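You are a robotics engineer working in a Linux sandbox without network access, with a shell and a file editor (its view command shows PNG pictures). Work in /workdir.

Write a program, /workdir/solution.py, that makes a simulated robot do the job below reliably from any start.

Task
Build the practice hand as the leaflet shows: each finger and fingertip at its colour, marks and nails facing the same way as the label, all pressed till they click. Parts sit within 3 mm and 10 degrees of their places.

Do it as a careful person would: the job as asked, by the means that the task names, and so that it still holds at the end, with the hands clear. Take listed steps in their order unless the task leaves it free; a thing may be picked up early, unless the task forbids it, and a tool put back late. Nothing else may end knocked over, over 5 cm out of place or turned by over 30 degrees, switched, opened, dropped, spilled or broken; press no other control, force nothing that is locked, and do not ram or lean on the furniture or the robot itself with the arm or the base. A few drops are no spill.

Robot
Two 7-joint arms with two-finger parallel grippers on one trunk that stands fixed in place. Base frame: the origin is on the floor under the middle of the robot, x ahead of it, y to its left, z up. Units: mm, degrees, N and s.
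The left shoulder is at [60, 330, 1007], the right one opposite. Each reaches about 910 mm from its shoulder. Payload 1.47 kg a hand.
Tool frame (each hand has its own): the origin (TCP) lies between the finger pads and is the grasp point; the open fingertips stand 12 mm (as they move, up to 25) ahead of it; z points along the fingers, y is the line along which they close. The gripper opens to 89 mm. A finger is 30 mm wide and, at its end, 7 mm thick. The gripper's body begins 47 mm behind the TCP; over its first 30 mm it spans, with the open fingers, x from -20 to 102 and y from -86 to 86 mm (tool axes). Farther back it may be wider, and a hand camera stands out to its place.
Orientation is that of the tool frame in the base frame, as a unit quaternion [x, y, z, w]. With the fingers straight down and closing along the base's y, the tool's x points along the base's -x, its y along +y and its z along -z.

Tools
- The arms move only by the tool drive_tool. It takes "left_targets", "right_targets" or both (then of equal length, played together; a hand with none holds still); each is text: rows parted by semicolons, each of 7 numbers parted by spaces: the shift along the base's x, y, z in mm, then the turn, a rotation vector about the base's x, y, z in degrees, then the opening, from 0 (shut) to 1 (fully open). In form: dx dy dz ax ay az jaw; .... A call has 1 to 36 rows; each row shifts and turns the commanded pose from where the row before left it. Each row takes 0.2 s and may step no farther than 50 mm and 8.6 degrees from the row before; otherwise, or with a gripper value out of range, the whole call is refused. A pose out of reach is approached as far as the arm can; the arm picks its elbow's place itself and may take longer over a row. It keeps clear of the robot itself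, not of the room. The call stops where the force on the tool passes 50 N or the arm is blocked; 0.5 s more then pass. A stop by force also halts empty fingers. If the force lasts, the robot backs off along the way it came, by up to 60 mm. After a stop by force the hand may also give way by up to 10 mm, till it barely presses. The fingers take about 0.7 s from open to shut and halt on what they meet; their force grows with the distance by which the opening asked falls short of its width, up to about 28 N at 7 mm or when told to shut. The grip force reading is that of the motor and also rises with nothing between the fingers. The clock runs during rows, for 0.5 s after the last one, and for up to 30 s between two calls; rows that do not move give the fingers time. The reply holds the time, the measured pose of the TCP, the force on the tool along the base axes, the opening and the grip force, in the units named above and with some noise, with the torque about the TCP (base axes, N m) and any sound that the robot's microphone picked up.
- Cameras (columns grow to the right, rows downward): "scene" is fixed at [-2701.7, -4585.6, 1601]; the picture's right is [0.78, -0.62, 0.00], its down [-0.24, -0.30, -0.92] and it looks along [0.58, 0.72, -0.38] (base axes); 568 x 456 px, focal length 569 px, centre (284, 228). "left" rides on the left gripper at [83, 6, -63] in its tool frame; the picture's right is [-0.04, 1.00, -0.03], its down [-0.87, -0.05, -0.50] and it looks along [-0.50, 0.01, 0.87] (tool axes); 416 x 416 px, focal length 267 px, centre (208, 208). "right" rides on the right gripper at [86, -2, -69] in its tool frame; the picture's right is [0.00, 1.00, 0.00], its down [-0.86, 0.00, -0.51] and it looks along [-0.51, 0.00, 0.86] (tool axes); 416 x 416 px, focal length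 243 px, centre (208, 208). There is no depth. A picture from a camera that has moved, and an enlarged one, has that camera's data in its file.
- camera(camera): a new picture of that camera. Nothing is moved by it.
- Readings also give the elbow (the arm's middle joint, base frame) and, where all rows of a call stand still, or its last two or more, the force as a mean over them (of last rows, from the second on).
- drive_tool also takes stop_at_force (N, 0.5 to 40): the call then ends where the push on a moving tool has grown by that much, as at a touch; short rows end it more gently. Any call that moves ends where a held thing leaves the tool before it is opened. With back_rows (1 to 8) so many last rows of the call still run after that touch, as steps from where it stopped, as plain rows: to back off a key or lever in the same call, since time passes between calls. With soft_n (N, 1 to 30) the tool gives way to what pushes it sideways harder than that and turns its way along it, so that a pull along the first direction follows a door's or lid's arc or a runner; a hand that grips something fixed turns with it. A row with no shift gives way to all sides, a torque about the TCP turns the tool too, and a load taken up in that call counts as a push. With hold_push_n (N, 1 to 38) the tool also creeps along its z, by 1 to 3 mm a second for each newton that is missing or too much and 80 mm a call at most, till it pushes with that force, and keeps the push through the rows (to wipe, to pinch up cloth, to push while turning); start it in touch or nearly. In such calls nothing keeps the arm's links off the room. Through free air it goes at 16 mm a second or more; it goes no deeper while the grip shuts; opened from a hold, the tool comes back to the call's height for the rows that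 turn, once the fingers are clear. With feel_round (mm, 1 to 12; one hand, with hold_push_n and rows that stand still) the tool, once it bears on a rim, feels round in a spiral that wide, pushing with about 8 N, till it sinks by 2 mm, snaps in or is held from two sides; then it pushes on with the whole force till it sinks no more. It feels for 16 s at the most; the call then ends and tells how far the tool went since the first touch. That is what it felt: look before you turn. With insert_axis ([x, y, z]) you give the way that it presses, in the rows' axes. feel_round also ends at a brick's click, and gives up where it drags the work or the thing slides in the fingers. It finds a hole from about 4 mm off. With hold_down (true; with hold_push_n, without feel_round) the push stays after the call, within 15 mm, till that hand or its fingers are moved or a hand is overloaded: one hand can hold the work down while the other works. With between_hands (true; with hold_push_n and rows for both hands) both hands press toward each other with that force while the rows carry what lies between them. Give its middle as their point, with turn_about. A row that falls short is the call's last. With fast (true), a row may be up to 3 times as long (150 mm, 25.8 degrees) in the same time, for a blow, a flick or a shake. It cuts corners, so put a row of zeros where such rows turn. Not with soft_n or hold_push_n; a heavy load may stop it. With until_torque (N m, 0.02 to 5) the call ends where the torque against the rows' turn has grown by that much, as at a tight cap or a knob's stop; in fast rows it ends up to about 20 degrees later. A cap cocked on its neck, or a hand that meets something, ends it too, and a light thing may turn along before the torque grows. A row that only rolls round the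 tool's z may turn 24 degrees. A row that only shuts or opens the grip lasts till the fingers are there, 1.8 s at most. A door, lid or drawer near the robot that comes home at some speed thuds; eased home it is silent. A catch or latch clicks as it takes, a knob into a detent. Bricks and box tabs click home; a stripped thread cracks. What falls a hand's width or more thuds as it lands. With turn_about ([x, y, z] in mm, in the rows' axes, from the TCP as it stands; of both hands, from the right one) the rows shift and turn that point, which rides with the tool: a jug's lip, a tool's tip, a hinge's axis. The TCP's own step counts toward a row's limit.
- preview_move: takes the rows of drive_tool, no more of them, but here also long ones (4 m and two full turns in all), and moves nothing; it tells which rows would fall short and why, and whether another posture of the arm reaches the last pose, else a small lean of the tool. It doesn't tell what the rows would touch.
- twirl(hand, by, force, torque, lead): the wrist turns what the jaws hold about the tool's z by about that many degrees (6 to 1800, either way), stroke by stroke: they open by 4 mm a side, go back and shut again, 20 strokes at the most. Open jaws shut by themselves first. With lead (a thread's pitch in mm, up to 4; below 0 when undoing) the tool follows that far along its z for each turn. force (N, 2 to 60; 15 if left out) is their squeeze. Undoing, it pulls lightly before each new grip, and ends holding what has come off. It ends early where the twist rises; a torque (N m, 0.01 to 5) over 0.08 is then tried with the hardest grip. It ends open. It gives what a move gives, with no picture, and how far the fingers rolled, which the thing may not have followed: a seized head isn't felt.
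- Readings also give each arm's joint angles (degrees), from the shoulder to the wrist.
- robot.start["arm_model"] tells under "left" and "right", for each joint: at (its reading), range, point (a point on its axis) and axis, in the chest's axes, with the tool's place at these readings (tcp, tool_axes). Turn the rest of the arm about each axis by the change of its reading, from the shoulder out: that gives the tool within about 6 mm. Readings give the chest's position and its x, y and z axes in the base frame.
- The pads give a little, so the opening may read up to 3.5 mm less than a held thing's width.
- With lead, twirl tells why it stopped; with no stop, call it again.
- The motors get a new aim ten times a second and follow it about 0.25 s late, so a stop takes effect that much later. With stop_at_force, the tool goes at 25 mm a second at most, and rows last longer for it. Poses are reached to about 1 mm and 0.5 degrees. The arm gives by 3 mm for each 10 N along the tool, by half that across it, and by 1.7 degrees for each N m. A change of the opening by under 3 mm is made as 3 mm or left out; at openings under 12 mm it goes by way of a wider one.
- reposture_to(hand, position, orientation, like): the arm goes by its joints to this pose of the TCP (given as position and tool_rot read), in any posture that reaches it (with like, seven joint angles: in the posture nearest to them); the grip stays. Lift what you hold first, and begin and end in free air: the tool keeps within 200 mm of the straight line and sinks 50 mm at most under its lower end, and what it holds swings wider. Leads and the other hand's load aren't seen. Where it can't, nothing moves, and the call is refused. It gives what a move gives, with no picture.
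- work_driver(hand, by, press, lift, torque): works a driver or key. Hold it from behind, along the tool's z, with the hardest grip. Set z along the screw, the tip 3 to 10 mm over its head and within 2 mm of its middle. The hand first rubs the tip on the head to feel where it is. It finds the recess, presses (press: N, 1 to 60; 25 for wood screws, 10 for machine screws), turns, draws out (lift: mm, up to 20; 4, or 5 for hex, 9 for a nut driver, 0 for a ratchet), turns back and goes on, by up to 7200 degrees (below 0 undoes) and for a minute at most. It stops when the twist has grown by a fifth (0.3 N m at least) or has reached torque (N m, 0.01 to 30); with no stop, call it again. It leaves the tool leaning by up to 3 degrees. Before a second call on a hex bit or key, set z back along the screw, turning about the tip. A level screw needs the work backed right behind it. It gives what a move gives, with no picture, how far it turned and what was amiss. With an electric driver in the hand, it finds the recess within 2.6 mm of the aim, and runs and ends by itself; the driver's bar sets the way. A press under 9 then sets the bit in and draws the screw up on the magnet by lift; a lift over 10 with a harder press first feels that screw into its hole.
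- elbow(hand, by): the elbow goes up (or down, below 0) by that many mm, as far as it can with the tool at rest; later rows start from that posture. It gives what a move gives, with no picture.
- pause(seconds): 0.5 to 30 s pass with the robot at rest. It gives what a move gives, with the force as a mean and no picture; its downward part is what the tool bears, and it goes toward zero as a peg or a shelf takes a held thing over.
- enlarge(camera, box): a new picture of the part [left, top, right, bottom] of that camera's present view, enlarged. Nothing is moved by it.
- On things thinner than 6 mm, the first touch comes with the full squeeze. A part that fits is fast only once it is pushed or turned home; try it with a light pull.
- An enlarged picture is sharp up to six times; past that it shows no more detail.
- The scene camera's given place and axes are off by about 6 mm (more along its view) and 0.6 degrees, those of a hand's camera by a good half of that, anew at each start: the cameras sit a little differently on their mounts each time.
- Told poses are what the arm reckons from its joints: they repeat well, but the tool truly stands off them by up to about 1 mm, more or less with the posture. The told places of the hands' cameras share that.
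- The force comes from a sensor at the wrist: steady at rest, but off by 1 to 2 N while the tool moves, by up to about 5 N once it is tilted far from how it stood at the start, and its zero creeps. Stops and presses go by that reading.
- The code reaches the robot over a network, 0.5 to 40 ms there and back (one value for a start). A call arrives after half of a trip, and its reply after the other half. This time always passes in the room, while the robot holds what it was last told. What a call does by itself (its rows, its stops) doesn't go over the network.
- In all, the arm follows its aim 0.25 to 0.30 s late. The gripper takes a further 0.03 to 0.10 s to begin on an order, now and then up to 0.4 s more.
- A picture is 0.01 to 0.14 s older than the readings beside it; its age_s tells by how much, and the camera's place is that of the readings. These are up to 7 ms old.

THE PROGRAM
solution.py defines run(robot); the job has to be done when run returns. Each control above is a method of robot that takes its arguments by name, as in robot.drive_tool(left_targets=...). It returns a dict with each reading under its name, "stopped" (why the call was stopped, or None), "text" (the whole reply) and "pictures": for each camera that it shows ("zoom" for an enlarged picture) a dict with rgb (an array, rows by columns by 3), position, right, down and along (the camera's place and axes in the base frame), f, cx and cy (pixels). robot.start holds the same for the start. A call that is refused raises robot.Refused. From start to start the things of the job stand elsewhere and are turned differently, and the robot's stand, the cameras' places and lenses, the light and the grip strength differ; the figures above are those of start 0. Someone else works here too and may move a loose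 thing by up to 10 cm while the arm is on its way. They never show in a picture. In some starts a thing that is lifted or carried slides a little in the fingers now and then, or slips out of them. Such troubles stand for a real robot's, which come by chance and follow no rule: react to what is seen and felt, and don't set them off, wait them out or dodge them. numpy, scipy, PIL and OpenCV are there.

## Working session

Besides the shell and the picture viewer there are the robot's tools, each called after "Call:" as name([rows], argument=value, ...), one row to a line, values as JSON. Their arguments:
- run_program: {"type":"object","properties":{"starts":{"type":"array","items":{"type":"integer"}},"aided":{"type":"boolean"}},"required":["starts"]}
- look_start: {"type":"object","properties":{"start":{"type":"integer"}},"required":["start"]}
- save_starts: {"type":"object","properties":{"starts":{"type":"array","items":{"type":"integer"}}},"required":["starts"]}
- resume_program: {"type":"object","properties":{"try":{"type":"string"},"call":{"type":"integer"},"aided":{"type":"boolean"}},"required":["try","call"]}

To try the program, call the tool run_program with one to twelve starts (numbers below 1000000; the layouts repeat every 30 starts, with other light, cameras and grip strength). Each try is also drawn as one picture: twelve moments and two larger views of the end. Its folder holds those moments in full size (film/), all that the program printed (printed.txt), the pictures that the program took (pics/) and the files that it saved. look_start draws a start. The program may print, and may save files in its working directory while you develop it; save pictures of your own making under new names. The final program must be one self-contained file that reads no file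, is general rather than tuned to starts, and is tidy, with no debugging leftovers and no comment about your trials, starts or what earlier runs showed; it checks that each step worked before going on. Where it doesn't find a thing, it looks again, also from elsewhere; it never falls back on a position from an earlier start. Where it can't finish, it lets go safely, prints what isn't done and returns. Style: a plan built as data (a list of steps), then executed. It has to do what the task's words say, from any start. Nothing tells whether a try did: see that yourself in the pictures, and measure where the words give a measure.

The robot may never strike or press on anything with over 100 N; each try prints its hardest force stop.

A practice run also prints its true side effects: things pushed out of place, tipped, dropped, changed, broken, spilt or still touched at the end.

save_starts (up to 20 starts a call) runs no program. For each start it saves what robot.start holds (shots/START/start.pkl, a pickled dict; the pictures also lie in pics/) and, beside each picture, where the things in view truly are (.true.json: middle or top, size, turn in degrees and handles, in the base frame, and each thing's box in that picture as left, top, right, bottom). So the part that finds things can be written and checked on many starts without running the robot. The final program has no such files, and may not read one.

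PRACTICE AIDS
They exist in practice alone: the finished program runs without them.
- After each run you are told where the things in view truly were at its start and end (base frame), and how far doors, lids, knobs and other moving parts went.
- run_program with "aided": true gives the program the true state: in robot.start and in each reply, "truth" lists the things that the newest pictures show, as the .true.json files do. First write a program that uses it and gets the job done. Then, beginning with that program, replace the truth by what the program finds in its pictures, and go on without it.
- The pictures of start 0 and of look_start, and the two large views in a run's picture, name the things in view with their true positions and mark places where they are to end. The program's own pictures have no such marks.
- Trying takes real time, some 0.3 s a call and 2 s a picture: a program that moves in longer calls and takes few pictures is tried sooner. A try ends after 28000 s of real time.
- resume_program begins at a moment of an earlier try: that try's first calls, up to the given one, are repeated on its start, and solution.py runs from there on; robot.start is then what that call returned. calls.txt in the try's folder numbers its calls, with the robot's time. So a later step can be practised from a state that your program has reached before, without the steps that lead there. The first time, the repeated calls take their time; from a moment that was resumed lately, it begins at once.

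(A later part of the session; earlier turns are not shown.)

View /workdir/pics/m.png

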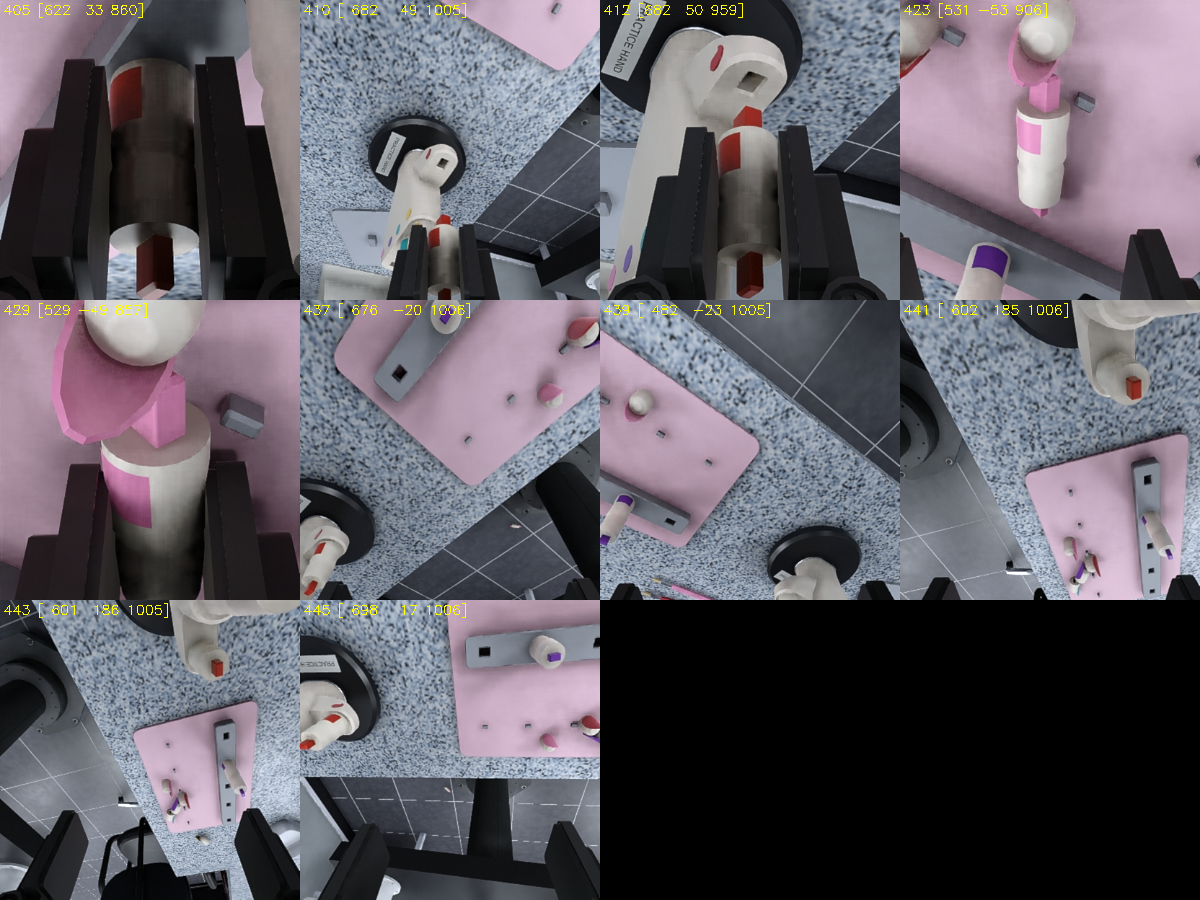

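```bash
cd /workdir && sed -n 330,720p solution.py
```

```text
def circle(z, radius, steps=32):
    return radius * heading(np.arange(steps) * 360 / steps) + z * UP


def rectangle(z, half_x, half_y, x=0, y=0):
    return oval(z, half_x, half_y, 0, x, y, steps=1)


def sheet(rows):
    rows = np.asarray(rows)
    a, b, c, d = rows[:-1, :-1], rows[:-1, 1:], rows[1:, 1:], rows[1:, :-1]
    return np.concatenate([np.stack(corners, -2).reshape(-1, 3, 3) for corners in ((a, b, c), (a, c, d))])


def tube(rings):
    return sheet([np.vstack([ring, ring[:1]]) for ring in rings])


def lid(ring):
    return np.stack([np.broadcast_to(ring.mean(0), ring.shape), ring, np.roll(ring, -1, 0)], 1)


def solid(material, rings):
    return [(material, tube(rings)), (material, lid(rings[-1])), (material, lid(rings[0][::-1]))]


def prism(material, rings):
    rings = np.array(rings)
    return [(material, sheet(rings[:, [k - 1, k]])) for k in range(4)] + solid(material, rings)[1:]


def block(material, low, high):
    (x, y, _), (half_x, half_y, _) = np.add(low, high) / 2, np.subtract(high, low) / 2
    return prism(material, [rectangle(z, half_x, half_y, x, y) for z in (low[2], high[2])])


def peg(material, half_x, half_y, root, end, chamfer, x=0, y=0):
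    way = 1 if end > root else -1
    return prism(material, [rectangle(z, half_x - cut, half_y - cut, x, y)
                            for z, cut in ((root, 0), (end - way * chamfer, 0), (end, chamfer))][::way])


def arc(z, radius, half_angle, y=0, steps=9):
    """A level arc on the front side."""
    return radius * heading(np.linspace(-half_angle, half_angle, steps) - 90) + [0, y, z]


def finger_reach(opening):
    """How far the gripper's finger tips stand ahead of the tool's origin."""
    return np.sqrt(57**2 - (opening / 2 - 8.2)**2) - 32


def finger_boxes(opening):
    """The gripper's fingers as boxes in the tool's frame, two of each: pads, their mounts, then the links."""
    tip, gap = finger_reach(opening), opening / 2 + 0.5
    boxes = [((-14.8, gap, tip - 38), (14.8, gap + 7.5, tip)), ((-8, gap + 7, tip - 60), (8, gap + 13.7, tip - 10)),
             ((-10, gap + 3, tip - 60), (10, gap + 17, tip - 31)), ((-10, gap + 4, -50), (10, gap + 30, tip - 44)),
             ((-10, 14, -60), (10, 54 + 0.36 * opening, tip - 56))]
    return np.sort([np.multiply(box, (1, side, 1)) for box in boxes for side in (1, -1)], 1)


def boxes_shape(boxes):
    return Shape([('black', np.concatenate([face for box in boxes for _, face in block('black', *box)]))])


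# ---------------------------------------------------------------- the kit

FINGER_LENGTH = {'red': 34, 'yellow': 50, 'teal': 59, 'purple': 54, 'pink': 39}
SOCKETS = {'red': (-67, 0, 68), 'yellow': (-34.5, 0, 112), 'teal': (-11.5, 0, 112),
           'purple': (11.5, 0, 112), 'pink': (34.5, 0, 112)}
RACK_HOLES = [(x, 40, 19) for x in range(-100, 101, 50)]
BOARD_THICKNESS = 6
FOOT_RADIUS, FOOT_HEIGHT = 62, 18
PALM_POST = Shape(block('grey', (-29, -6, 0), (29, 6, 18)))
UPRIGHT = np.eye(3)[None]
ON_ITS_SIDE = turn(90 * EX) @ turn(np.arange(0, 360, 15)[:, None] * UP)


def finger_shape(colour):
    length = FINGER_LENGTH[colour]
    heights, radii = length * np.array([0, 0.37, 0.5, 0.58, 0.66, 1]), (9.05, 8.55, 9, 7.9, 8.7, 8)
    mark = sheet([arc(z, np.interp(z, heights, radii) + 0.15, 47) for z in (2.1, 14)])
    return Shape(solid('cream', list(map(circle, heights, radii))) + [(colour, mark)]
                 + peg(colour, 4.2, 2.95, 0, -12, 1) + peg(colour, 3.25, 1.9, length, length + 8.9, 0.65))


def tip_shape(colour):
    nail = [np.vstack([arc(z, 8.6, half_angle), arc(z, 7.6, half_angle)[::-1]])
            for z, half_angle in ((3.3, 32), (8.5, 62), (18, 64), (26.2, 54), (32.1, 31), (35, 8))]
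    return Shape(solid('cream', list(map(circle, (0, 15.2, 20.2, 23.5), (8, 8, 6.65, 3.1))))
                 + [(colour, tube(nail)), ('hole', lid(rectangle(0, 3.6, 2.3)[::-1]))])


def palm_shape():
    body = ((0, 27.9, 18.8), (18, 27.3, 19), (28, 28.7, 18.3), (45, 36.6, 17.5), (62, 43.1, 16.2),
            (80, 46.1, 15), (100, 47.2, 13.3), (112, 46.8, 12))
    ball = ((26, 8, 6.7, -20.6), (40, 20, 14, -39.3), (52, 23.3, 13.3, -53.9), (68, 16.5, 11.1, -63.6))
    return Shape(solid('cream', [oval(z, half_x, half_y, half_y) for z, half_x, half_y in body])
                 + solid('cream', [oval(z, half_x, half_y, half_y, x) for z, half_x, half_y, x in ball])
                 + [('hole', lid(rectangle(z, 4.7, 3.2, x))) for x, _, z in SOCKETS.values()]
                 + [('hole', lid(rectangle(0, 12.2, 7.2)[::-1]))])


def stand_shape():
    foot = (0, FOOT_RADIUS), (FOOT_HEIGHT - 3.5, FOOT_RADIUS), (FOOT_HEIGHT, FOOT_RADIUS - 3.8)
    return Shape(solid('black', [circle(z, radius, 48) for z, radius in foot])
                 + solid('grey', [oval(z, 29, 20, 18) for z in (FOOT_HEIGHT, 23)]) + peg('grey', 11.8, 6.7, 23, 46, 0.9)
                 + [('white', lid(rectangle(FOOT_HEIGHT + 0.2, 32.3, 8.3, 0, -36.1)))])


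def rack_shape():
    """The pink board, with its bar of holes for the fingers and its pins for the fingertips."""
    return Shape(solid('board', [oval(z, 135, 85, 12) for z in (0, BOARD_THICKNESS)])
                 + solid('grey', [oval(z, 118, 12.3, 2, 0, 40) for z in (BOARD_THICKNESS, 19)])
                 + [face for x, y, _ in RACK_HOLES for face in peg('grey', 3, 1.8, BOARD_THICKNESS, 13, 0.3, x, -y)]
                 + [('hole', lid(rectangle(z, 5, 3.45, x, y))) for x, y, z in RACK_HOLES])


def palm_board_shape():
    return Shape(solid('grey', [oval(z, 90, 60, 12) for z in (0, BOARD_THICKNESS)]))


@dataclass(eq=False)
class Thing:
    """Something on the table. A part belongs at its seat on its base, and goes that deep in.

    The signs tell where to look for it: (material, width of a square, least share of that square)."""
    name: str
    kind: str
    shape: Shape
    signs: list
    rests: np.ndarray
    base: object = None
    seat: tuple = None
    depth: float = 0
    pose: np.ndarray = None
    fitted: bool = False

    def __post_init__(self):
        corners = self.shape.corners.reshape(-1, 3)
        self.hull = corners[np.unique((corners @ lattice(*[range(-2, 3)] * 3).T).argmax(0))]
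        self.flat, self.round, self.pushed_by = self.base is None, self.kind in ('finger', 'tip'), np.zeros(3)

    @property
    def middle(self):
        return point(self.pose, self.shape.middle)

    @property
    def upright(self):
        return self.pose[2, 2] > 0.93

    @property
    def lying(self):
        return self.round and not self.upright

    @property
    def home(self):
        return self.base.pose @ pose(self.seat)

    def spans(self, points):
        """Whether these points lie over this board or foot."""
        local = (points - self.pose[:3, 3]) @ self.pose[:3, :2]
        return norm(local) < FOOT_RADIUS - 2 if self.kind == 'stand' else np.all(abs(local) < self.shape.high[:2], -1)


def kit():
    """All known things by name, in the order in which they are best looked for."""
    stand = Thing('stand', 'stand', stand_shape(), [('white', 8, 0.6), ('black', 45, 0.5)], UPRIGHT, fitted=True)
    palm = Thing('palm', 'palm', palm_shape(), [('cream', 16, 0.85)], turn([0 * EX, 93 * EX, -93 * EX]), stand, (0, 0, 24), 22)
    things = [Thing('rack', 'board', rack_shape(), [('board', 30, 0.9)], UPRIGHT), stand, palm,
              Thing('palm board', 'board', palm_board_shape(), [('grey', 25, 0.8)], UPRIGHT)]
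    rests = np.concatenate([ON_ITS_SIDE, UPRIGHT.repeat(12, 0)])
    fingers = [Thing(f'{colour} finger', 'finger', finger_shape(colour), [(colour, 2, 0.4), ('cream', 22, 0.08)], rests,
                     palm, SOCKETS[colour], 12) for colour in COLOURS]
    tips = [Thing(f'{colour} tip', 'tip', tip_shape(colour), finger.signs, rests, finger, (0, 0, FINGER_LENGTH[colour]), 9)
            for colour, finger in zip(COLOURS, fingers)]
    return {thing.name: thing for thing in things + fingers + tips}


# ---------------------------------------------------------------- drawing shapes into views

NOTHING = 10000.0


def runs(first, count):
    """Expands runs of whole numbers: for each number, its run and itself."""
    count = np.maximum(count, 0).astype(int)
    which = np.repeat(np.arange(len(count)), count)
    return which, (first[which] + np.arange(len(which)) - (np.cumsum(count) - count)[which]).astype(int)


def render(view, shape, T):
    """For each pixel, the shape's triangle that it shows (or -1), and how deep that lies."""
    width, height = view.size
    corners = place(invert(view.camera) @ T, shape.corners)
    normal = np.cross(corners[:, 1] - corners[:, 0], corners[:, 2] - corners[:, 0])
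    offset = np.sum(normal * corners[:, 0], 1)
    faces = np.flatnonzero((offset < -1e-6) & (corners[..., 2].max(1) > 5))
    corners = corners[faces]
    rows = np.where(corners[..., 2].min(1, keepdims=True) > 1, view.pixels(corners)[..., 1], (0, 0, height))
    top = np.ceil(rows.min(1)).clip(0, height)
    k, row = runs(top, np.floor(rows.max(1)).clip(-1, height - 1) - top + 1)
    across, down, along = np.moveaxis(np.cross(corners, np.roll(corners, 1, 1))[k], -1, 0)
    crossing = view.centre[0] - (down * (row[:, None] - view.centre[1]) + along * view.f) / (across + 1e-12)
    left = np.ceil(np.where(across >= 0, crossing, 0).max(1)).clip(0, width)
    right = np.floor(np.where(across < 0, crossing, width).min(1)).clip(-1, width - 1)
    span, column = runs(left, right - left + 1)
    face, row = faces[k[span]], row[span]
    depth = offset[face] / np.sum(normal[face] * view.sightlines(np.stack([column, row], -1)), 1)
    nothing = int(100 * NOTHING) << 16
    nearest = np.full(width * height, nothing, np.int64)
    np.minimum.at(nearest, row * width + column, ((depth - shape.ahead[face]) * 100).astype(np.int64) << 16 | face)
    nearest = nearest.reshape(height, width)
    face = np.where(nearest < nothing, nearest & 0xFFFF, -1)
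    return face, (nearest >> 16) / 100 + shape.ahead[face] * (face >= 0)


@dataclass
class Outline:
    """Points on a shape's visible edges; each normal points from the inner material to the outer one."""
    at: np.ndarray
    normal: np.ndarray
    points: np.ndarray
    face: np.ndarray
    inner: np.ndarray
    outer: np.ndarray


def outline(view, shape, T, cover, most=400):
    """The shape's edges in a view, but for those that the cover's depths hide."""
    face, depth = render(view, shape, T)
    patch = np.where(face < 0, -1, np.where(cover < depth - 0.5, -2, shape.patch[face]))
    pairs = []
    for step in ([1, 0], [0, 1]):
        differs = patch[step[0]:, step[1]:] != patch[:len(patch) - step[0], :patch.shape[1] - step[1]]
        pairs.append(np.argwhere(differs)[:, None] + [[0, 0], step])
    pairs = np.concatenate(pairs)
    pairs = pairs[np.all((pairs >= 4) & (pairs < view.size[::-1] - 4), (1, 2))]
    pairs = pairs[RANDOM.permutation(len(pairs))[:most]]
    rank = depth - shape.ahead[face]
    farther_first = np.diff(rank[pairs[..., 0], pairs[..., 1]])[:, 0] < 0
    pairs[farther_first] = pairs[farther_first, ::-1]
    near, far = (tuple(pairs[:, k].T) for k in (0, 1))

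    offsets = lattice(range(-3, 4), range(-3, 4)).astype(int)
    offsets = offsets[norm(offsets) < 3.7]
    nearby = patch[tuple(np.moveaxis(pairs[:, :1] + offsets, -1, 0))]
    own, other = nearby == patch[near][:, None], nearby == patch[far][:, None]
    normal = (other.astype(float) - own) @ offsets[:, ::-1]
    good = ((own | other).mean(1) > 0.9) & (norm(normal) > 42) & (patch[near] >= 0) & (patch[far] >= -1)
    good &= cover[far] > depth[near] - 0.5
    at = pairs.mean(1)[:, ::-1]
    points = place(invert(T) @ view.camera, view.sightlines(at) * depth[near][:, None])
    material = np.append(shape.material, -1)
    return Outline(*(values[good] for values in (at, unit(normal), points, face[near],
                                                 material[face[near]], material[face[far]])))


# ---------------------------------------------------------------- telling materials by their colour

# Each look: material, its mean (redness, blueness, log brightness) against the table top,
# the spreads of these three, and how redness and blueness go together.
LOOKS = [
    ('red', (1.05, 0.05, -0.7), (0.26, 0.08, 0.45), 0.1),
    ('red', (0.68, 0.0, -0.85), (0.17, 0.055, 0.5), 0.2),
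    ('yellow', (0.27, -0.62, -0.3), (0.08, 0.17, 0.45), 0.0),
    ('teal', (-0.6, -0.01, -0.55), (0.19, 0.06, 0.45), 0.1),
    ('purple', (0.39, 0.58, -0.7), (0.11, 0.18, 0.5), 0.75),
    ('pink', (0.47, 0.15, -0.08), (0.08, 0.05, 0.25), 0.6),
    ('pink', (0.57, 0.2, -0.65), (0.11, 0.065, 0.4), 0.6),
    ('cream', (0.105, -0.09, 0.1), (0.04, 0.025, 0.3), 0.2),
    ('cream', (0.15, -0.085, -0.55), (0.08, 0.035, 0.35), 0.1),
    ('board', (0.25, 0.03, 0.05), (0.04, 0.027, 0.25), 0.3),
    ('board', (0.31, 0.055, -0.6), (0.05, 0.035, 0.3), 0.3),
    ('table', (0.01, 0.0, 0.0), (0.035, 0.022, 0.3), -0.5),
    ('table', (0.08, 0.02, -0.35), (0.06, 0.022, 0.3), 0.5),
    ('table', (0.01, 0.01, -1.2), (0.05, 0.035, 0.55), 0.0),
]


def tones(rgb):
    level = rgb.mean(-1)
    return np.stack([(rgb[..., 0] - rgb[..., 1]) / (level + 0.15), (rgb[..., 2] - rgb[..., 1]) / (level + 0.15),
                     np.log(level + 0.05)], -1)


def ramp(value, low, high):
    return np.clip((value - low) / (high - low), 0, 1)


def window(view, table, width):
    """A square of pixels about that wide on the table."""
    side = int(np.clip(width * view.f * np.clip(-1.15 * view.camera[2, 2], 0.35, 1) / (view.eye[2] - table), 5, 150)) | 1
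    return np.ones((side, side), np.uint8)


def speckled(view, table):
    """From 0 to 1: how surely a pixel lies in the table's speckles and in no smooth patch."""
    grey, square = view.rgb.mean(2, dtype=np.float32), window(view, table, 9)
    if len(square) > 9:
        return ramp(cv2.erode(cv2.morphologyEx(np.log(blur(grey, 0.8) + 25), cv2.MORPH_GRADIENT, square), square), 0.07, 0.17)
    # From afar the speckles are dots: unlike edges and lines, they curve the brightness both ways.
    xx, yy, xy = (cv2.Sobel(blur(np.sqrt(grey + 10), 0.7), -1, *order) for order in ((2, 0), (0, 2), (1, 1)))
    dots = ndimage.median_filter(cv2.dilate(abs(abs(xx + yy) - np.hypot(xx - yy, 2 * xy)), np.ones((2, 2))), 9)
    return ramp(dots / np.percentile(dots, 85), 0.3, 0.5)


def table_colour(views, table):
    pixels = [blur(view.rgb, 3)[cv2.erode(speckled(view, table), np.ones((15, 15))) > 0.9] for view in views]
    return np.median(np.concatenate(pixels), 0).astype(np.float32)


def classified(view, white, table):
    """The view, with each pixel's share of each material, from 0 to 255."""
    rgb = blur(np.float32(view.rgb), 0.9)
    tone, (red, green, blue) = tones(rgb / white), np.moveaxis(ramp(rgb, 253.5, 247), -1, 0)
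    share = np.full(tone.shape[:2] + (len(MATERIALS),), 1e-9, np.float32)
    for material, mean, spread, link in LOOKS:
        a, b, level = np.moveaxis((tone - np.float32(mean)) / np.float32(spread), -1, 0)
        # Where a channel is burnt out, the true colour may have more of it.
        a, b = a * np.where(a < 0, red, green), b * np.where(b < 0, blue, green)
        distance = (a**2 + b**2 - 2 * link * a * b) / (1 - link**2) + level**2
        share[..., MATERIALS.index(material)] += (1 + distance / 10)**-6.5 / (np.prod(spread) * np.sqrt(1 - link**2))
    share /= share.sum(-1, keepdims=True)
    glare, level, rough = 1 - np.max([red, green, blue], 0), tone[..., 2], speckled(view, table)
    neutral = np.maximum(share[..., MATERIALS.index('table')], glare)
    rule = {'table': neutral * rough, 'grey': neutral * (1 - rough) * ramp(level, -1.0, -0.6), 'glare': glare,
            'black': ramp(level, -0.1, -1.0), 'white': (1 - share[..., :5].sum(-1)) * ramp(level, -0.3, 0.05),
            'hole': ramp(cv2.morphologyEx(level, cv2.MORPH_BLACKHAT, window(view, table, 22)), 0.15, 0.45)}
    for material, value in rule.items():
        share[..., MATERIALS.index(material)] = value
    view.share = (255 * share).astype(np.uint8)
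    return view


def share_at(view, at, material):
    """How surely these pixels show that material. In deep shade it is as likely as not."""
    column, row = np.moveaxis(np.clip(np.rint(at), 0, view.size - 1).astype(int), -1, 0)
    return np.maximum(view.share[row, column, material], view.share[row, column, MATERIALS.index('black')] / 2) / 255


# ---------------------------------------------------------------- fitting a shape to its edges

def find_edges(view, edge, reach):
    """For each outline point: how far along its normal the picture has that edge, and how surely."""
    steps = np.arange(-reach - 4, reach + 5)
    line = edge.at[:, None] + steps[:, None] * edge.normal[:, None]
    across = edge.normal[:, None, ::-1] * [1, -1]
    rgb = sum(sample(view.rgb, line + k * across).astype(np.float32) for k in (-2, -1, 0, 1, 2)) / 5
    strength = norm(ndimage.gaussian_filter1d(rgb, 0.8, axis=1, order=1))
    inner = share_at(view, line, edge.inner[:, None])
    outer = np.where(edge.outer[:, None] < 0, 1 - inner, share_at(view, line, edge.outer[:, None]))
    count = 2 * reach + 1
    inside, outside = (sum(share[:, k:k + count] for k in ks) / 3 for share, ks in ((inner, (0, 1, 2)), (outer, (6, 7, 8))))
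    before, here, after = (strength[:, k:k + count] for k in (3, 4, 5))
    sure = (0.1 + inside) * (0.2 + outside) * here / (here + 6) * (here >= np.maximum(before, after))
    best = np.arange(len(sure)), (sure * (1 - 0.3 * (steps[4:-4] / reach)**2)).argmax(1)
    return best[1] - reach + vertex(before[best], here[best], after[best]).clip(-0.5, 0.5), sure[best]


def fit(shape, T, views, covers, leeway=(8, 8, 8, 20, 20, 20), frame=np.eye(3), reaches=(4, 4, 2.5, 1.5, 0.9, 0.6), slip=0.002):
    """The pose near T whose edges lie on those in the views, and how well they do, from 0 to about 1.

    The leeway tells how far T may be off, along and about the frame's axes. Each view may be off a little, too,
    and more so along its line of sight, because the shape's size is not known exactly."""
    sights = [point(T, shape.middle) - view.eye for view in views]
    prior = 1 / np.append(leeway, [norm(sight) * np.array([slip, slip, 0.8 / shape.radius]) for sight in sights])**2
    total = np.zeros(len(prior))
    for reach in reaches:
        centre, findings = point(T, shape.middle), [(np.zeros((0, len(prior))), [], [], [])]
        for k, (view, cover) in enumerate(zip(views, covers)):
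            own, sight = slice(6 + 3 * k, 9 + 3 * k), axes(sights[k], view.camera[:3, 0])
            edge = outline(view, shape, shifted(T, sight @ total[own]), cover)
            if len(edge.at) < 8:
                continue
            points = place(T, edge.points)
            grain = np.maximum((points - view.eye) @ view.camera[:3, 2], 20) / view.f
            miss, sure = find_edges(view, edge, int(np.clip(reach / grain.mean(), 2, 36)))
            slope = -np.sum(edge.normal * view.sightlines(edge.at)[:, :2], 1)
            push = np.column_stack([edge.normal, slope]) @ view.camera[:3, :3].T
            row = np.zeros((len(miss), len(prior)))
            row[:, :3], row[:, 3:6] = push @ frame, np.radians(np.cross(points - centre, push) @ frame)
            row[:, own] = push @ sight
            findings.append((row, miss * grain, sure, grain))
        rows, misses, sures, grains = map(np.concatenate, zip(*findings))
        step, weights = np.zeros(len(prior)), sures * 0.2 / (0.15**2 + (0.6 * grains)**2 + (0.1 * reach)**2)
        for tightness in (0.5, 1, 2, 3, 4):
            weighted = rows.T * weights / (1 + ((misses - rows @ step) / np.maximum(reach / tightness, grains))**2)
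            step = np.linalg.solve(weighted @ rows + np.diag(prior), weighted @ misses - prior * total)
        total += step
```

```bash
cd /workdir && sed -n 720,1020p solution.py
```

```text
        total += step
        R = turn(frame @ step[3:6]) @ T[:3, :3]
        T = pose(centre + frame @ step[:3] - R @ shape.middle, R)
    return T, np.sum(sures / (1 + ((misses - rows @ step) / (grains + 0.2))**2)) / (len(sures) + 20)


# ---------------------------------------------------------------- the cameras' true seats and the table's height

ZONE = np.array([[300.0, -620], [1000, 780]])


def zone_grid(step, z):
    xs, ys = (np.arange(*span, step) for span in ZONE.T)
    return lattice(xs, ys, [z]).reshape(len(xs), len(ys), 3)


def laid_flat(view, grid):
    """The view's fine pattern, laid out on a level grid and evened in contrast."""
    at = view.project(grid)
    grey = sample(blur(view.rgb.mean(2, dtype=np.float32), 0.6), at)
    fine = grey - blur(grey, 3)
    return fine / np.sqrt(blur(fine**2, 6) + 9) * view.shows(grid, 3)


def matched_spots(views, z, slack):
    """Spots of the table's pattern that two views share: both views' numbers and sightlines."""
    step, half = 1.2, 16
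    grid, reach = zone_grid(step, z), int(slack / step) + half
    flats = [laid_flat(view, grid) for view in views]
    rich = [cv2.blur(flat**2, (2 * half + 1,) * 2) > 0.7 for flat in flats]
    spots = []
    for r, c in product(*(range(reach, n - reach, 30) for n in grid.shape[:2])):
        for i, j in combinations([k for k in range(len(views)) if rich[k][r, c]], 2):
            match = cv2.matchTemplate(flats[j][r - reach:r + reach + 1, c - reach:c + reach + 1],
                                      flats[i][r - half:r + half + 1, c - half:c + half + 1], cv2.TM_CCOEFF_NORMED)
            peak = np.unravel_index(match.argmax(), match.shape)
            if match[peak] < 0.5 or min(peak) == 0 or max(peak) == len(match) - 1:
                continue
            shift = np.zeros(3)
            for axis, line in enumerate((match[:, peak[1]], match[peak[0]])):
                shift[axis] = step * (peak[axis] + vertex(*line[peak[axis] - 1:peak[axis] + 2]) + half - reach)
            spots.append([i, j, *views[i].sightlines(views[i].project(grid[r, c])),
                          *views[j].sightlines(views[j].project(grid[r, c] + shift))])
    return np.array(spots).reshape(-1, 8)


def vertex(before, peak, after):
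    return 0.5 * (after - before) / np.maximum(2 * peak - before - after, 1e-6)


def finger_tips(views):
    """The point between the finger tips in the camera's axes: as told, and as these views of one camera show it."""
    view = copy(views[0])
    view.rgb, view.share = np.max([v.rgb for v in views], 0), np.min([v.share for v in views], 0)
    shape, reach = boxes_shape(finger_boxes(view.opening)[:4]), finger_reach(view.opening)
    tip = point(view.tool, (0, 0, reach))
    in_tool = view.sightlines(lattice(*map(range, view.size))) @ view.camera[:3, :3].T @ view.tool[:3, :3]
    eye = point(invert(view.tool), view.eye)
    rear = eye[2] - eye[0] * in_tool[:, 2] / np.minimum(in_tool[:, 0], -1e-3) < reach - 34
    cover = np.where(rear, 0, np.inf).reshape(view.size).T
    seen, _ = fit(shape, view.tool, [view], [cover], (5, 5, 5, 0.4, 0.4, 0.4), reaches=(10, 8, 5, 3, 2, 1, 1))
    return point(invert(view.told), tip), point(invert(view.camera) @ seen, (0, 0, reach))


def calibrate(views, z):
    """Corrects each camera's told seat, so that all views agree on the table's pattern and on the fingers.

    Gives the corrections and the table's height."""
    told = np.array([view.told for view in views])
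    owner = np.array([SIDES.index(view.side) for view in views])
    tips = np.array([finger_tips([view for view in views if view.side == side]) for side in SIDES])
    # The unknowns: both seats, the table's height, and where each view was truly taken from.
    leeway = np.concatenate([np.tile([3, 3, 3, 0.3, 0.3, 0.3], 2), [30], np.full(3 * len(views), 0.4)])
    guess = np.zeros(len(leeway))

    def corrections(x):
        seats = x[:12].reshape(2, 6)
        return pose(seats[:, :3], turn(seats[:, 3:]))

    def misfit(x, spots, scale):
        cameras = shifted(told @ corrections(x)[owner], x[13:].reshape(-1, 3))
        a, b = (meet_level(cameras[spots[:, k].astype(int)], spots[:, 2 + 3 * k:5 + 3 * k], z + x[12]) for k in (0, 1))
        gaps = (a - b)[:, :2] / np.hypot(1, norm(a - b) / scale)[:, None]
        off_tips = place(corrections(x), tips[:, 1:])[:, 0] - tips[:, 0]
        return np.concatenate([gaps.ravel() / 0.3, off_tips.ravel() / 0.4, x / leeway])

    for slack, scales in ((26, (6, 2)), (5, (1, 0.4))):
        spots = matched_spots(views, z + guess[12], slack)
        for scale in scales:
            guess = least_squares(misfit, guess, args=(spots, scale), x_scale=leeway, max_nfev=25).x
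        for view, k in zip(views, owner):
            view.camera = view.told @ corrections(guess)[k]
    return dict(zip(SIDES, corrections(guess))), z + guess[12]


# ---------------------------------------------------------------- finding a shape in the views

GAIN = np.array([{'cream': 1, 'board': 0.3, 'grey': 1.5, 'black': 0.5, 'white': 3, 'hole': 0.5}.get(name, 3)
                 for name in MATERIALS])


def halo_gain(shape):
    """How much a shape's own colour counts against it just outside it. Small parts often lie close together."""
    return 0.6 if shape.radius < 60 else 2


@dataclass
class Specks:
    """For each of many directions: points that a shape shows from there, and a ring of points around it.

    The worth of a point is the area it stands for; the ring's is negative."""
    directions: np.ndarray
    points: np.ndarray
    material: np.ndarray
    worth: np.ndarray


@cache
def specks(shape, count=32, size=72):
    """Samples a shape from small drawings of it."""
    k = np.arange(64)
    height = 1 - (k + 0.5) / 32
    directions = heading(k * 137.508) * np.sqrt(1 - height**2)[:, None] + height[:, None] * UP
    grain, far = 2.4 * shape.radius / size, 12 * shape.radius
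    kinds, rows = list(dict.fromkeys(shape.material)), []
    for direction in directions:
        view = View(dict(rgb=np.zeros((size, size, 3)), f=far / grain, cx=size / 2, cy=size / 2, along=-direction,
                         right=np.cross(direction, (0.1, 0.2, 1)), position=shape.middle + far * direction))
        face, depth = render(view, shape, np.eye(4))
        outside, nearest = ndimage.distance_transform_edt(face < 0, return_indices=True)
        regions = [((face >= 0) & (shape.material[face] == kind), kind, GAIN[kind]) for kind in kinds]
        row = []
        for region, kind, gain in regions + [((outside > 1.2) & (outside < 5), kinds[0], -halo_gain(shape) * GAIN[kinds[0]])]:
            at = np.argwhere(region)
            worth = gain * len(at) * grain**2 / count
            at = RANDOM.permutation(at)[np.arange(count) % len(at)] if len(at) else np.zeros((count, 2), int)
            points = place(view.camera, view.sightlines(at[:, ::-1]) * depth[tuple(nearest)][tuple(at.T)][:, None])
            row.append(np.column_stack([points, np.full(count, kind), np.full(count, worth)]))
        rows.append(np.concatenate(row))
    rows = np.array(rows, np.float32)
    return Specks(directions, rows[..., :3], rows[..., 3].astype(int), rows[..., 4])


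def evidence(shape, poses, views, covers):
    """For each pose: how much the views speak for it, and how much they could at best."""
    model, total, most = specks(shape), np.zeros(len(poses)), np.zeros(len(poses))
    middles = point(poses, shape.middle)
    for view, cover in zip(views, covers):
        seen = np.flatnonzero(view.glimpses(middles, shape.radius))
        local = (invert(view.camera) @ poses[seen]).astype(np.float32)
        k = ((point(invert(local), (0, 0, 0)) - shape.middle) @ model.directions.T).argmax(1)
        points = model.points[k] @ local[:, :3, :3].swapaxes(1, 2) + local[:, None, :3, 3]
        at = (view.pixels(points) + 0.5).astype(int)
        inside = np.clip(at, 0, view.size - 1)
        pixel = inside[..., 1] * view.size[0] + inside[..., 0]
        worth = model.worth[k] * (np.all(at == inside, -1) & (cover.ravel()[pixel] > points[..., 2] - 4))
        share = view.share.ravel()[pixel * len(MATERIALS) + model.material[k]] / 255
        total[seen] += np.sum(worth * np.where(worth > 0, 2 * share - 1, share), 1)
        most[seen] += np.sum(np.maximum(worth, 0), 1)
    return total, most


def seeds(view, cover, signs, ground, near):
    """Pixels around which each sign's material has at least its share within its width."""
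    good = cover > 50
    for material, width, share in signs:
        good &= cv2.blur(view.share[..., MATERIALS.index(material)], window(view, ground.table, width).shape) > 255 * share
    at = np.argwhere(good)[:, ::-1]
    return at[ground.at_hand(view.on_level(at, ground.table + 15), near)]


def guesses(thing, views, covers, ground, near, count=5000):
    """Resting poses that put a point of the thing's telling material on a pixel of that material."""
    model, kind = specks(thing.shape), MATERIALS.index(thing.signs[0][0])
    anchors, found = model.points[(model.material == kind) & (model.worth > 0)], [np.zeros((0, 4, 4))]
    pixels = [seeds(view, cover, thing.signs, ground, near) for view, cover in zip(views, covers)]
    weights = np.sqrt([len(at) for at in pixels])
    for view, at, n in zip(views, pixels, (count * weights / max(weights.sum(), 1)).astype(int)):
        if n:
            T = pose(R=turn(RANDOM.uniform(0, 360, (n, 1)) * UP) @ RANDOM.choice(thing.rests, n))
            anchor, at = (T[:, :3, :3] @ RANDOM.choice(anchors, n)[..., None])[..., 0], RANDOM.choice(at, n)
            T[:, 2, 3] = ground.table - place(T, thing.hull)[..., 2].min(1)
            for _ in range(2):
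                T[:, :3, 3] = view.on_level(at, T[:, 2, 3] + anchor[:, 2]) - anchor
                T[:, 2, 3] -= ground.gap(thing, T)
            found.append(T)
    return np.concatenate(found)


def crowding(places):
    """For each place, how many earlier ones lie in the same unit cell."""
    cell = np.floor(places) @ 100.0**np.arange(places.shape[1])
    order = np.argsort(cell, kind='stable')
    count = np.empty(len(places))
    count[order] = np.arange(len(places)) - np.searchsorted(cell[order], cell[order])
    return count


def climb(thing, poses, worth, keep=240):
    """The best poses after a search uphill in worth from the most promising ones."""
    values, size = worth(poses), thing.shape.radius
    for scale in (1, 1, 0.7, 0.7, 0.5, 0.5, 0.35, 0.25, 0.15):
        best = np.argsort(-values)
        places = np.column_stack([point(poses, thing.shape.middle)[:, :2] / (1.5 * size), poses[:, :3, 2] + 0.5])
        best = best[crowding(places[best]) < keep / 10][:keep]
        poses, values, keep = poses[best], values[best], max(int(keep * 0.65), 20)
        jolt = scale * RANDOM.normal(size=(len(poses), 14, 6)) * (RANDOM.random((len(poses), 14, 6)) < 0.6)
        tipping = 0 if thing.flat else 1
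        R = turn((jolt[..., 3:] * [7 * tipping, 7 * tipping, 15]).reshape(-1, 3)).reshape(-1, 14, 3, 3) @ poses[:, None, :3, :3]
        if thing.round:
            R = R @ turn(scale * RANDOM.normal(size=(R.size // 9, 1)) * 35 * UP).reshape(R.shape)
        middles = point(poses, thing.shape.middle)[:, None] + jolt[..., :3] * (1.5 + size / 14) * [1, 1, 0.6 * tipping]
        tried = pose(middles - R @ thing.shape.middle, R)
        gained = worth(tried.reshape(-1, 4, 4)).reshape(-1, 14)
        best = np.arange(len(poses)), gained.argmax(1)
        better = gained[best] > values
        poses[better], values[better] = tried[best][better], gained[best][better]
    return poses[np.argsort(-values)]


def agreement(thing, T, views, covers):
    """How well the views bear this pose out, from -1 to 1; what is barely in view, or in deep shade, scores near 0."""
    shape, total, most = thing.shape, 0, 0.3 * thing.shape.radius**2
    own = [MATERIALS.index(material) for material, _, _ in thing.signs if thing.kind != 'stand']
    for view, cover in zip(views, covers):
        face, depth = render(view, shape, T)
        seen = (face >= 0) & (depth < cover + 0.5)
        if not seen.any():
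            continue
        material, grain = shape.material[face[seen]], depth[seen].mean() / view.f
        total += grain**2 * GAIN[material] @ (2 * share_at(view, np.argwhere(seen)[:, ::-1], material) - 1)
        most += grain**2 * GAIN[material].sum()
        off = grain * cv2.distanceTransform((face < 0).astype(np.uint8), cv2.DIST_L2, 3)
        beside = (off > 0.6 + grain) & (off < shape.radius / 9 + grain) & (cover > depth[seen].max())
        total -= grain**2 * view.share[beside][:, own].sum(0) @ GAIN[own] * halo_gain(shape) / 255
    return total / most


# ---------------------------------------------------------------- what is where

FOUND, CONFIRMED, FAINT = 0.4, 0.3, 0.17
CLUTTER_STEP, CLUTTER_TALL, CLUTTER_TOP = 5, 200, 280
BRUSH_LENGTH = 142


def cells(points):
    """Row and column of each point in the zone's maps of square millimetres."""
    at = np.clip(points[..., :2] - ZONE[0] + 0.5, 0, ZONE[1] - ZONE[0] - 1).astype(int)
    return at[..., 0], at[..., 1]


def disc(radius):
    steps = np.arange(-int(radius), int(radius) + 1)
    return np.uint8(steps[:, None]**2 + steps**2 <= radius**2)


def heights_of(triangles, floor):
    """A map of the zone with the height of whatever is uppermost."""
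    heights, tops = np.full((ZONE[1] - ZONE[0]).astype(int), floor, np.float32), triangles[..., 2].max(1)
    corners = np.rint(16 * (triangles[..., :2] - ZONE[0])[..., ::-1]).astype(np.int32, order='C')
    for k in np.argsort(tops):
        cv2.fillConvexPoly(heights, corners[k], max(float(tops[k]), floor), shift=4)
    return heights


class Scene:
    """The table, the known things on it, and the height of all else that stands there."""

    def __init__(self, table):
        self.table, self.things = table, kit()
        self.grid = zone_grid(CLUTTER_STEP, 0)
        self.clutter = np.full(self.grid.shape[:2], CLUTTER_TOP, np.float32)
        self.bare = np.zeros(self.grid.shape[:2])
        self.litter, self.brushes = np.zeros((2, *(ZONE[1] - ZONE[0]).astype(int)), np.float32)
        self.inland = self.held = self.due = None

    def known(self, but=()):
        return [thing for thing in self.things.values() if thing.pose is not None and thing not in (*but, self.held)]

    def whole(self, thing):
        """This thing and all that it is fitted to, as one."""
        if not thing.fitted:
            return thing
        stand = self.things['stand']
        return replace(stand, shape=Shape([(material, place(invert(stand.pose) @ part.pose, triangles))
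                                           for part in self.members(stand) for material, triangles in part.shape.patches]))

    def members(self, thing):
        return [other for other in self.things.values() if other.fitted] if thing.kind == 'stand' else [thing]

    def put(self, thing, T):
        """Notes a thing's new pose. What is fitted to it, or rests on the rack or the stand, goes along."""
        if thing.name in ('rack', 'stand') and thing.pose is not None and max(apart(thing.pose, T)) > 5:
            for part in self.known():
                if part.round and thing.spans(part.middle):
                    part.pose = T @ invert(thing.pose) @ part.pose
        self.things[thing.name].pose = T
        for part in self.members(thing)[1:]:
            part.pose = part.home

    def ground(self, points):
```

```bash
cd /workdir && sed -n 1020,1306p solution.py
```

```text
    def ground(self, points):
        """The height of the table, a board or the stand's foot under these points."""
        height = np.full(points.shape[:-1], self.table)
        for thing in self.known():
            if thing.flat:
                height[thing.spans(points)] = self.table + (BOARD_THICKNESS if thing.kind == 'board' else FOOT_HEIGHT)
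        return height

    def built_up(self):
        """Where in the clutter map something wide and tall stands."""
        return np.uint8(cv2.morphologyEx(self.clutter, cv2.MORPH_OPEN, disc(7)) > CLUTTER_TALL)

    def at_hand(self, points, near=None):
        """Whether these points lie over the open part of the table that the arms reach, and near that point if one is given."""
        built_up = self.built_up()[tuple(k // CLUTTER_STEP for k in cells(points))] > 0
        close = near is None or norm((points - near)[..., :2]) < 135
        return ~built_up & close & (self.inland[cells(points)] > -25) & (reach_to(points) < 840)

    def gap(self, thing, poses):
        points = place(poses, thing.hull)
        return (points[..., 2] - (self.table if thing.flat else self.ground(points))).min(-1)

    def depths(self, view, things):
        layers = [render(view, thing.shape, thing.pose)[1] + 5 * (thing.kind == 'board')
                  for thing in things if view.glimpses(thing.middle, thing.shape.radius)]
        return np.min(layers + [np.full(view.size[::-1], NOTHING)], 0)

    def cover(self, view, but):
        """For each pixel, how deep the nearest of the gripper's fingers and the other things lies."""
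        hand = render(view, boxes_shape(finger_boxes(view.opening)), view.tool)[1]
        others = self.known(but) + ([] if self.held in but else view.load)
        return np.minimum(cv2.erode(hand, disc(view.f / 160)), self.depths(view, others))

    def covers(self, thing, views):
        """The same for all that may hide this thing in each of the views, glare included."""
        return [self.cover(view, self.members(thing)) * (cv2.erode(view.share[..., MATERIALS.index('glare')], disc(1)) < 128)
                for view in views]

    def settle(self, thing, T, views, covers, leeway=None, frame=np.eye(3), trust=0, rivals=()):
        """The best pose near T, and its score. The more T is trusted, the better a farther or turned pose has to be."""
        # One view of its wrist doesn't tell how the palm is tilted.
        level = thing.flat or thing.kind == 'palm' and len(views) == 1
        leeway = leeway or ((12, 12, 1, 0.1, 0.1, 10) if level else (8, 8, 2, 15, 15, 20))
        wide = 3 + thing.shape.radius / 18
        narrow = (wide / 3, 1.2, 0.7)
        fits = [fit(thing.shape, T, views, covers, leeway, frame, reaches)
                for reaches in (narrow, (wide, wide, wide / 2, *narrow))]
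        if thing.round or not trust:
            turned = fits[1][0] @ spun(range(30, 360, 30) if thing.round else [180])
            rivals = sorted([*turned, *rivals], key=lambda T: -agreement(thing, T, views, covers))
            fits += [fit(thing.shape, rival, views, covers, leeway, frame, (wide / 2, *narrow))
                     for rival in rivals[:1 if len(views) > 1 else 6]]
        scores = np.array([(agreement(thing, T, views, covers) + support) / 2 for T, support in fits])
        best = np.argmax(scores - trust * np.minimum(np.arange(len(fits)), 2))
        return fits[best][0], scores[best]

    def search(self, thing, views, near=None):
        """A thing's likeliest pose and its score: at rest, anywhere or near a point, or askew where it was perched."""
        solids = [other for other in self.known(self.members(thing)) if not other.flat]
        covers = self.covers(thing, views)
        free = [cover * (self.depths(view, solids) >= NOTHING) for view, cover in zip(views, covers)]
        perched = thing.pose is not None and self.gap(thing, thing.pose) > 4

        def worth(poses):
            total, most = evidence(thing.shape, poses, views, free)
            middles, gap = point(poses, thing.shape.middle), abs(self.gap(thing, poses))
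            if perched:
                gap = np.minimum(gap, norm(middles - thing.middle) / 3)
            return total / (most + 1.5 * thing.shape.radius**2) - 0.3 * np.log1p((gap / 15)**2) - ~self.at_hand(middles, near)

        poses, found = guesses(thing, views, free, self, near), [(None, -1)]
        if perched:
            askew = pose(RANDOM.normal(0, 4, (900, 3)), turn(RANDOM.normal(0, 25, (900, 3))))
            poses = np.concatenate([poses, thing.pose @ askew])
        poses = climb(thing, poses, worth) if len(poses) else poses
        while len(poses) and len(found) < 5 and (len(found) == 1 or worth(poses[:1])[0] > 0.1):
            middles = point(poses, thing.shape.middle)
            showing = [k for k, view in enumerate(views) if view.glimpses(middles[0], thing.shape.radius)]
            T, score = self.settle(thing, poses[0], [views[k] for k in showing], [covers[k] for k in showing])
            afloat = T[2, 2] < 0.8 and self.gap(thing, T) > 45
            found.append((T, score - afloat))
            poses = poses[norm(place(poses, thing.hull) - place(poses[0], thing.hull)).mean(1) > 0.3 * thing.shape.radius]
        return max(found, key=lambda pair: pair[1])

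    def sweep(self, thing):
        """Clears the maps of litter and low clutter where this thing lies."""
        here = cv2.dilate(heights_of(place(thing.pose, thing.shape.corners), 0), disc(12)) > 0
        self.litter[here] = self.clutter[here[::CLUTTER_STEP, ::CLUTTER_STEP] & (self.clutter < CLUTTER_TALL)] = 0

    def accept(self, thing, T, score, least):
        if score > least:
            self.put(thing, T)
            self.sweep(replace(thing, pose=T))
        return score > least

    def find(self, thing, views, near=None):
        """Notes where these views show the thing, and tells whether they do."""
        return self.accept(thing, *self.search(thing, views, near), CONFIRMED if thing.flat else FOUND)

    def confirm(self, thing, views, least=CONFIRMED):
        """Refines the thing's pose, and tells whether it is still about where it was."""
        return self.accept(thing, *self.settle(thing, thing.pose, views, self.covers(thing, views), trust=0.015), least)

    def locate(self, thing, views, near):
        """Tells whether these views show the thing: plainly where it was, or near that point, or else faintly where it was."""
        if thing.pose is None:
            return self.find(thing, views, near)
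        least = CONFIRMED if thing.kind in ('stand', 'palm') else FAINT
        return self.confirm(thing, views, FOUND) or self.find(thing, views, near) or self.confirm(thing, views, least)

    def refine(self, base, views):
        """Refines the pose of a base that has not moved: first as a part of the whole, and then by itself."""
        whole = self.whole(base)
        self.put(whole, fit(whole.shape, self.things[whole.name].pose, views, self.covers(whole, views), (3, 3, 1, 0.3, 0.3, 3),
                            reaches=(2.5, 1.5, 0.9, 0.6))[0])
        if not base.flat:
            base.pose = fit(base.shape, base.pose, views[:1], self.covers(base, views[:1]), (0.6, 0.6, 0.4, 0.5, 0.5, 1.5),
                            reaches=(1.5, 0.9, 0.6), slip=1e-4)[0]

    def take_in(self, views):
        """Finds the table's edge, the big things and the clutter in the first, wide views."""
        for view in views:
            self.carve(view)
        self.find_table_edge()
        for name in 'rack', 'stand':
            self.find(self.things[name], views)
        if self.find(self.things['palm'], views):
            self.find(self.things['palm board'], views, self.things['palm'].middle)
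        for view in views:
            self.carve(view)
        self.find_litter(views)

    def find_litter(self, views):
        """Notes small things that lie where most views don't show the table, and takes them to be as high as they are wide."""
        points, votes = zone_grid(1, self.table + 5), 0
        for view in views:
            plain = view.share[..., [MATERIALS.index('table'), MATERIALS.index('glare')]].max(-1)
            votes += sample(np.float32(1 - plain / 90) * (self.cover(view, ()) >= NOTHING), view.project(points))
        litter = cv2.morphologyEx(np.uint8((votes > 1.3) & (self.inland > 10)), cv2.MORPH_OPEN, disc(1.5))
        litter = cv2.morphologyEx(litter, cv2.MORPH_CLOSE, disc(9))
        self.litter = np.minimum(2.5 * cv2.distanceTransform(litter, cv2.DIST_L2, 3), 40)
        for thing in self.known():
            self.sweep(thing)

    def trace_brushes(self):
        """Takes long, thin litter for the handle of a brush. Its metal neck looks like the table, and may be at either end."""
        for rim in cv2.findContours(np.uint8(self.litter > 0), cv2.RETR_EXTERNAL, cv2.CHAIN_APPROX_NONE)[0]:
            width, length = sorted(cv2.minAreaRect(rim)[1])
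            if width < 18 and 50 < length < BRUSH_LENGTH:
                along, middle = cv2.fitLine(rim, cv2.DIST_L2, 0, 0.01, 0.01).reshape(2, 2)
                ends = np.rint(middle + np.outer((-1, 1), along) * (BRUSH_LENGTH - length / 2)).astype(int)
                cv2.line(self.brushes, *ends.tolist(), color=7, thickness=5)

    def note_litter(self, centre):
        self.litter[norm(zone_grid(1, centre[2]) - centre) < 15] = 30

    def carve(self, view):
        """Clears the clutter map wherever the view looks through to the table or to a known thing."""
        pixels = lattice(*map(range, view.size)).reshape(*view.size, 2).swapaxes(0, 1)
        depth = (view.on_level(pixels, self.table) - view.eye) @ view.camera[:3, 2]
        hand = self.cover(view, self.known()) < NOTHING
        bare = cv2.blur(view.share[..., MATERIALS.index('table')], window(view, self.table, 7).shape) > 150
        plain = bare & ~hand
        for thing in self.known():
            face, near = render(view, thing.shape, thing.pose)
            front = (face >= 0) & (near < depth)
            plain[front], bare[front], depth[front] = True, False, near[front]
        plain = cv2.morphologyEx(plain.astype(np.uint8), cv2.MORPH_CLOSE, window(view, self.table, 7))
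        # Fine print is speckled too, but only in narrow patches.
        plain &= cv2.dilate(cv2.erode(plain, window(view, self.table, 32)), window(view, self.table, 70))
        depth = np.where((plain > 0) & ~hand, depth, 0).astype(np.float32)
        for height in range(0, CLUTTER_TOP, 8):
            points = self.grid + (self.table + height) * UP
            ahead = (points - view.eye) @ view.camera[:3, 2]
            clear = (ahead > 20) & (sample(depth, view.project(points)) > ahead - 8)
            self.clutter[clear] = np.minimum(self.clutter[clear], height)
        self.bare += sample(np.where(bare, 1, plain - 1.0).astype(np.float32) * ~hand, view.project(self.grid + self.table * UP))

    def find_table_edge(self):
        """Notes, for each place in the zone, how far it lies behind the table's front edge."""
        votes, best = np.sign(self.bare).ravel(), []
        for direction in heading(np.arange(-40.0, 41)):
            along = self.grid.reshape(-1, 3) @ direction
            order = np.argsort(-along)
            behind = np.cumsum(np.where(votes > 0, 1, 0.4 * votes)[order])
            best.append((behind.max(), along[order][behind.argmax()], direction))
        _, edge, direction = max(best, key=lambda entry: entry[0])
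        self.inland = (zone_grid(1, 0) @ direction - edge).astype(np.float32)
        self.clutter[self.grid @ direction < edge + 12] = 0

    def relief(self, but=()):
        """A map of the height of everything on the table, but for those things."""
        things = self.known(but)
        triangles = [place(thing.pose, thing.shape.corners) for thing in things]
        triangles += [place(thing.pose, PALM_POST.corners) for thing in things if thing.name == 'palm board']
        heights = heights_of(np.concatenate(triangles), self.table)
        clutter = cv2.morphologyEx(cv2.medianBlur(self.clutter, 3), cv2.MORPH_CLOSE, disc(2.5))
        # The leaflet leans back from the table's edge, and overhangs what is seen behind it.
        tall = (cv2.dilate(self.built_up(), disc(14)) > 0) & (clutter > 60)
        clutter[tall] = np.clip(20 + 1.8 * self.inland[cells(self.grid[tall])], 60, CLUTTER_TOP)
        clutter = cv2.resize(clutter, heights.shape[::-1], interpolation=cv2.INTER_NEAREST)
        return np.maximum(heights, self.table + np.max([clutter, self.litter, self.brushes], 0), dtype=np.float32)


# ---------------------------------------------------------------- room for the arm

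# The gripper's body, its neck, the block at its back and the camera, as boxes in the tool's frame.
BODY = np.array([((-20, -50, -78), (30, 50, -47)), ((-38, -48, -170), (40, 48, -79)), ((-60, -18, -122), (-38, 18, -80)),
                 ((30, -24, -100), (102, 28, -52)), ((102, -24, -96), (110, 28, -64))])


def hull_points(boxes, step):
    """Points on the boxes' faces, but for the faces that look along y, which always stand upright."""
    points = []
    for low, high in boxes:
        grid = lattice(*(np.linspace(a, b, int(np.ceil((b - a) / step)) + 1) for a, b in zip(low, high)))
        points.append(grid[((grid == low) | (grid == high))[:, ::2].any(1)])
    return np.concatenate(points).astype(np.float32)


@cache
def gripper_points(width, opening):
    """Points on the gripper as it moves between two openings, in groups by the gap that they keep sideways."""
    shut, wide = finger_boxes(width), finger_boxes(opening)
    shut[:, 0, 1], shut[:, 1, 1] = np.minimum(shut, wide)[:, 0, 1], np.maximum(shut, wide)[:, 1, 1]
    return [(hull_points(BODY, 14), 7), (hull_points(shut[4:], 8), 4), (hull_points(shut[:4], 4), 1)]


class Room:
    """The free space above a map of heights."""

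    def __init__(self, relief):
        self.relief, self.grown = relief, {}

    def within(self, gap):
        """The map of the greatest height within that gap of each place."""
        if gap not in self.grown:
            self.grown[gap] = cv2.dilate(self.relief, disc(gap) if gap < 10 else np.ones((2 * gap, 2 * gap), np.uint8))
        return self.grown[gap]

    def above(self, points, gap):
        """How far each set of points lies above all that is within that gap of it."""
        return (points[..., 2] - self.within(gap)[cells(points)]).min(-1)

    def clearance(self, poses, points, gap):
        """The same for these points as they are carried by each of the poses."""
        rows = np.float32(shifted(poses.reshape(-1, 4, 4), np.append(-ZONE[0], 0))[:, :3].swapaxes(0, 1))
        points, least = np.float32(np.vstack([points.T, np.ones(len(points))])), []
        for batch in np.array_split(rows, poses.size // 1600 + 1, 1):
            x, y, z = batch @ points
            least.append((z - cv2.remap(self.within(gap), y, x, cv2.INTER_NEAREST, borderMode=cv2.BORDER_REPLICATE)).min(1))
        return np.concatenate(least).reshape(poses.shape[:-2])

    def headroom(self, tools, width, opening, more=0):
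        """How far the gripper could sink from each of these poses."""
        return np.min([self.clearance(tools, points, gap + more) - gap // 4
                       for points, gap in gripper_points(round(width), round(opening))], 0)

    def arm_headroom(self, side, tools, more=0, forearm=None):
        """The same for the wrist and the forearm, which is taken to stand as usual unless it is given."""
        forearm = posture(side, tools).forearm if forearm is None else forearm
        points = np.concatenate([place(tools, lattice([0], [0], (-200, -247, -280))), forearm], 1)
        return np.minimum(self.above(points, 26 + more) - 55, self.above(points, 48 + more) - 38)

    def widest(self, T, width, most=16):
        """The opening with which to go round something of that width at this pose."""
        least = min(self.headroom(T, width, width + 5), 1) - 0.3
        return next(min(width + more, FULL_OPENING) for more in (most, 8 + most / 2, 16, 12, 9, 7, 5)
                    if more == 5 or self.headroom(T, width, min(width + 2 * more - 5, 110)) >= least)

    def spare(self, side, tools, openings, load, forearm=None):
        """How far a travelling arm and its load could sink from each of these poses."""
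        return np.min([self.headroom(tools, *openings, 11), self.clearance(tools, load, 14),
                       self.arm_headroom(side, tools, 11, forearm) + 5], 0)

    def way(self, side, stops, openings, load):
        """Tool poses through these stops, raised so that the gripper and its load pass over everything."""
        path = np.concatenate([stops[:1]] + [glide(side, A, B, 24) for A, B in pairwise(stops)])
        for _ in range(2):
            z = path[:, 2, 3] + np.maximum(14 - self.spare(side, path, openings, load), 0)
            for _ in range(len(z)**2):
                z[1:-1] = np.maximum(z[1:-1], (z[:-2] + z[2:]) / 2)
            path[:, 2, 3] = z
            path = within_reach(side, path)
        return path
```

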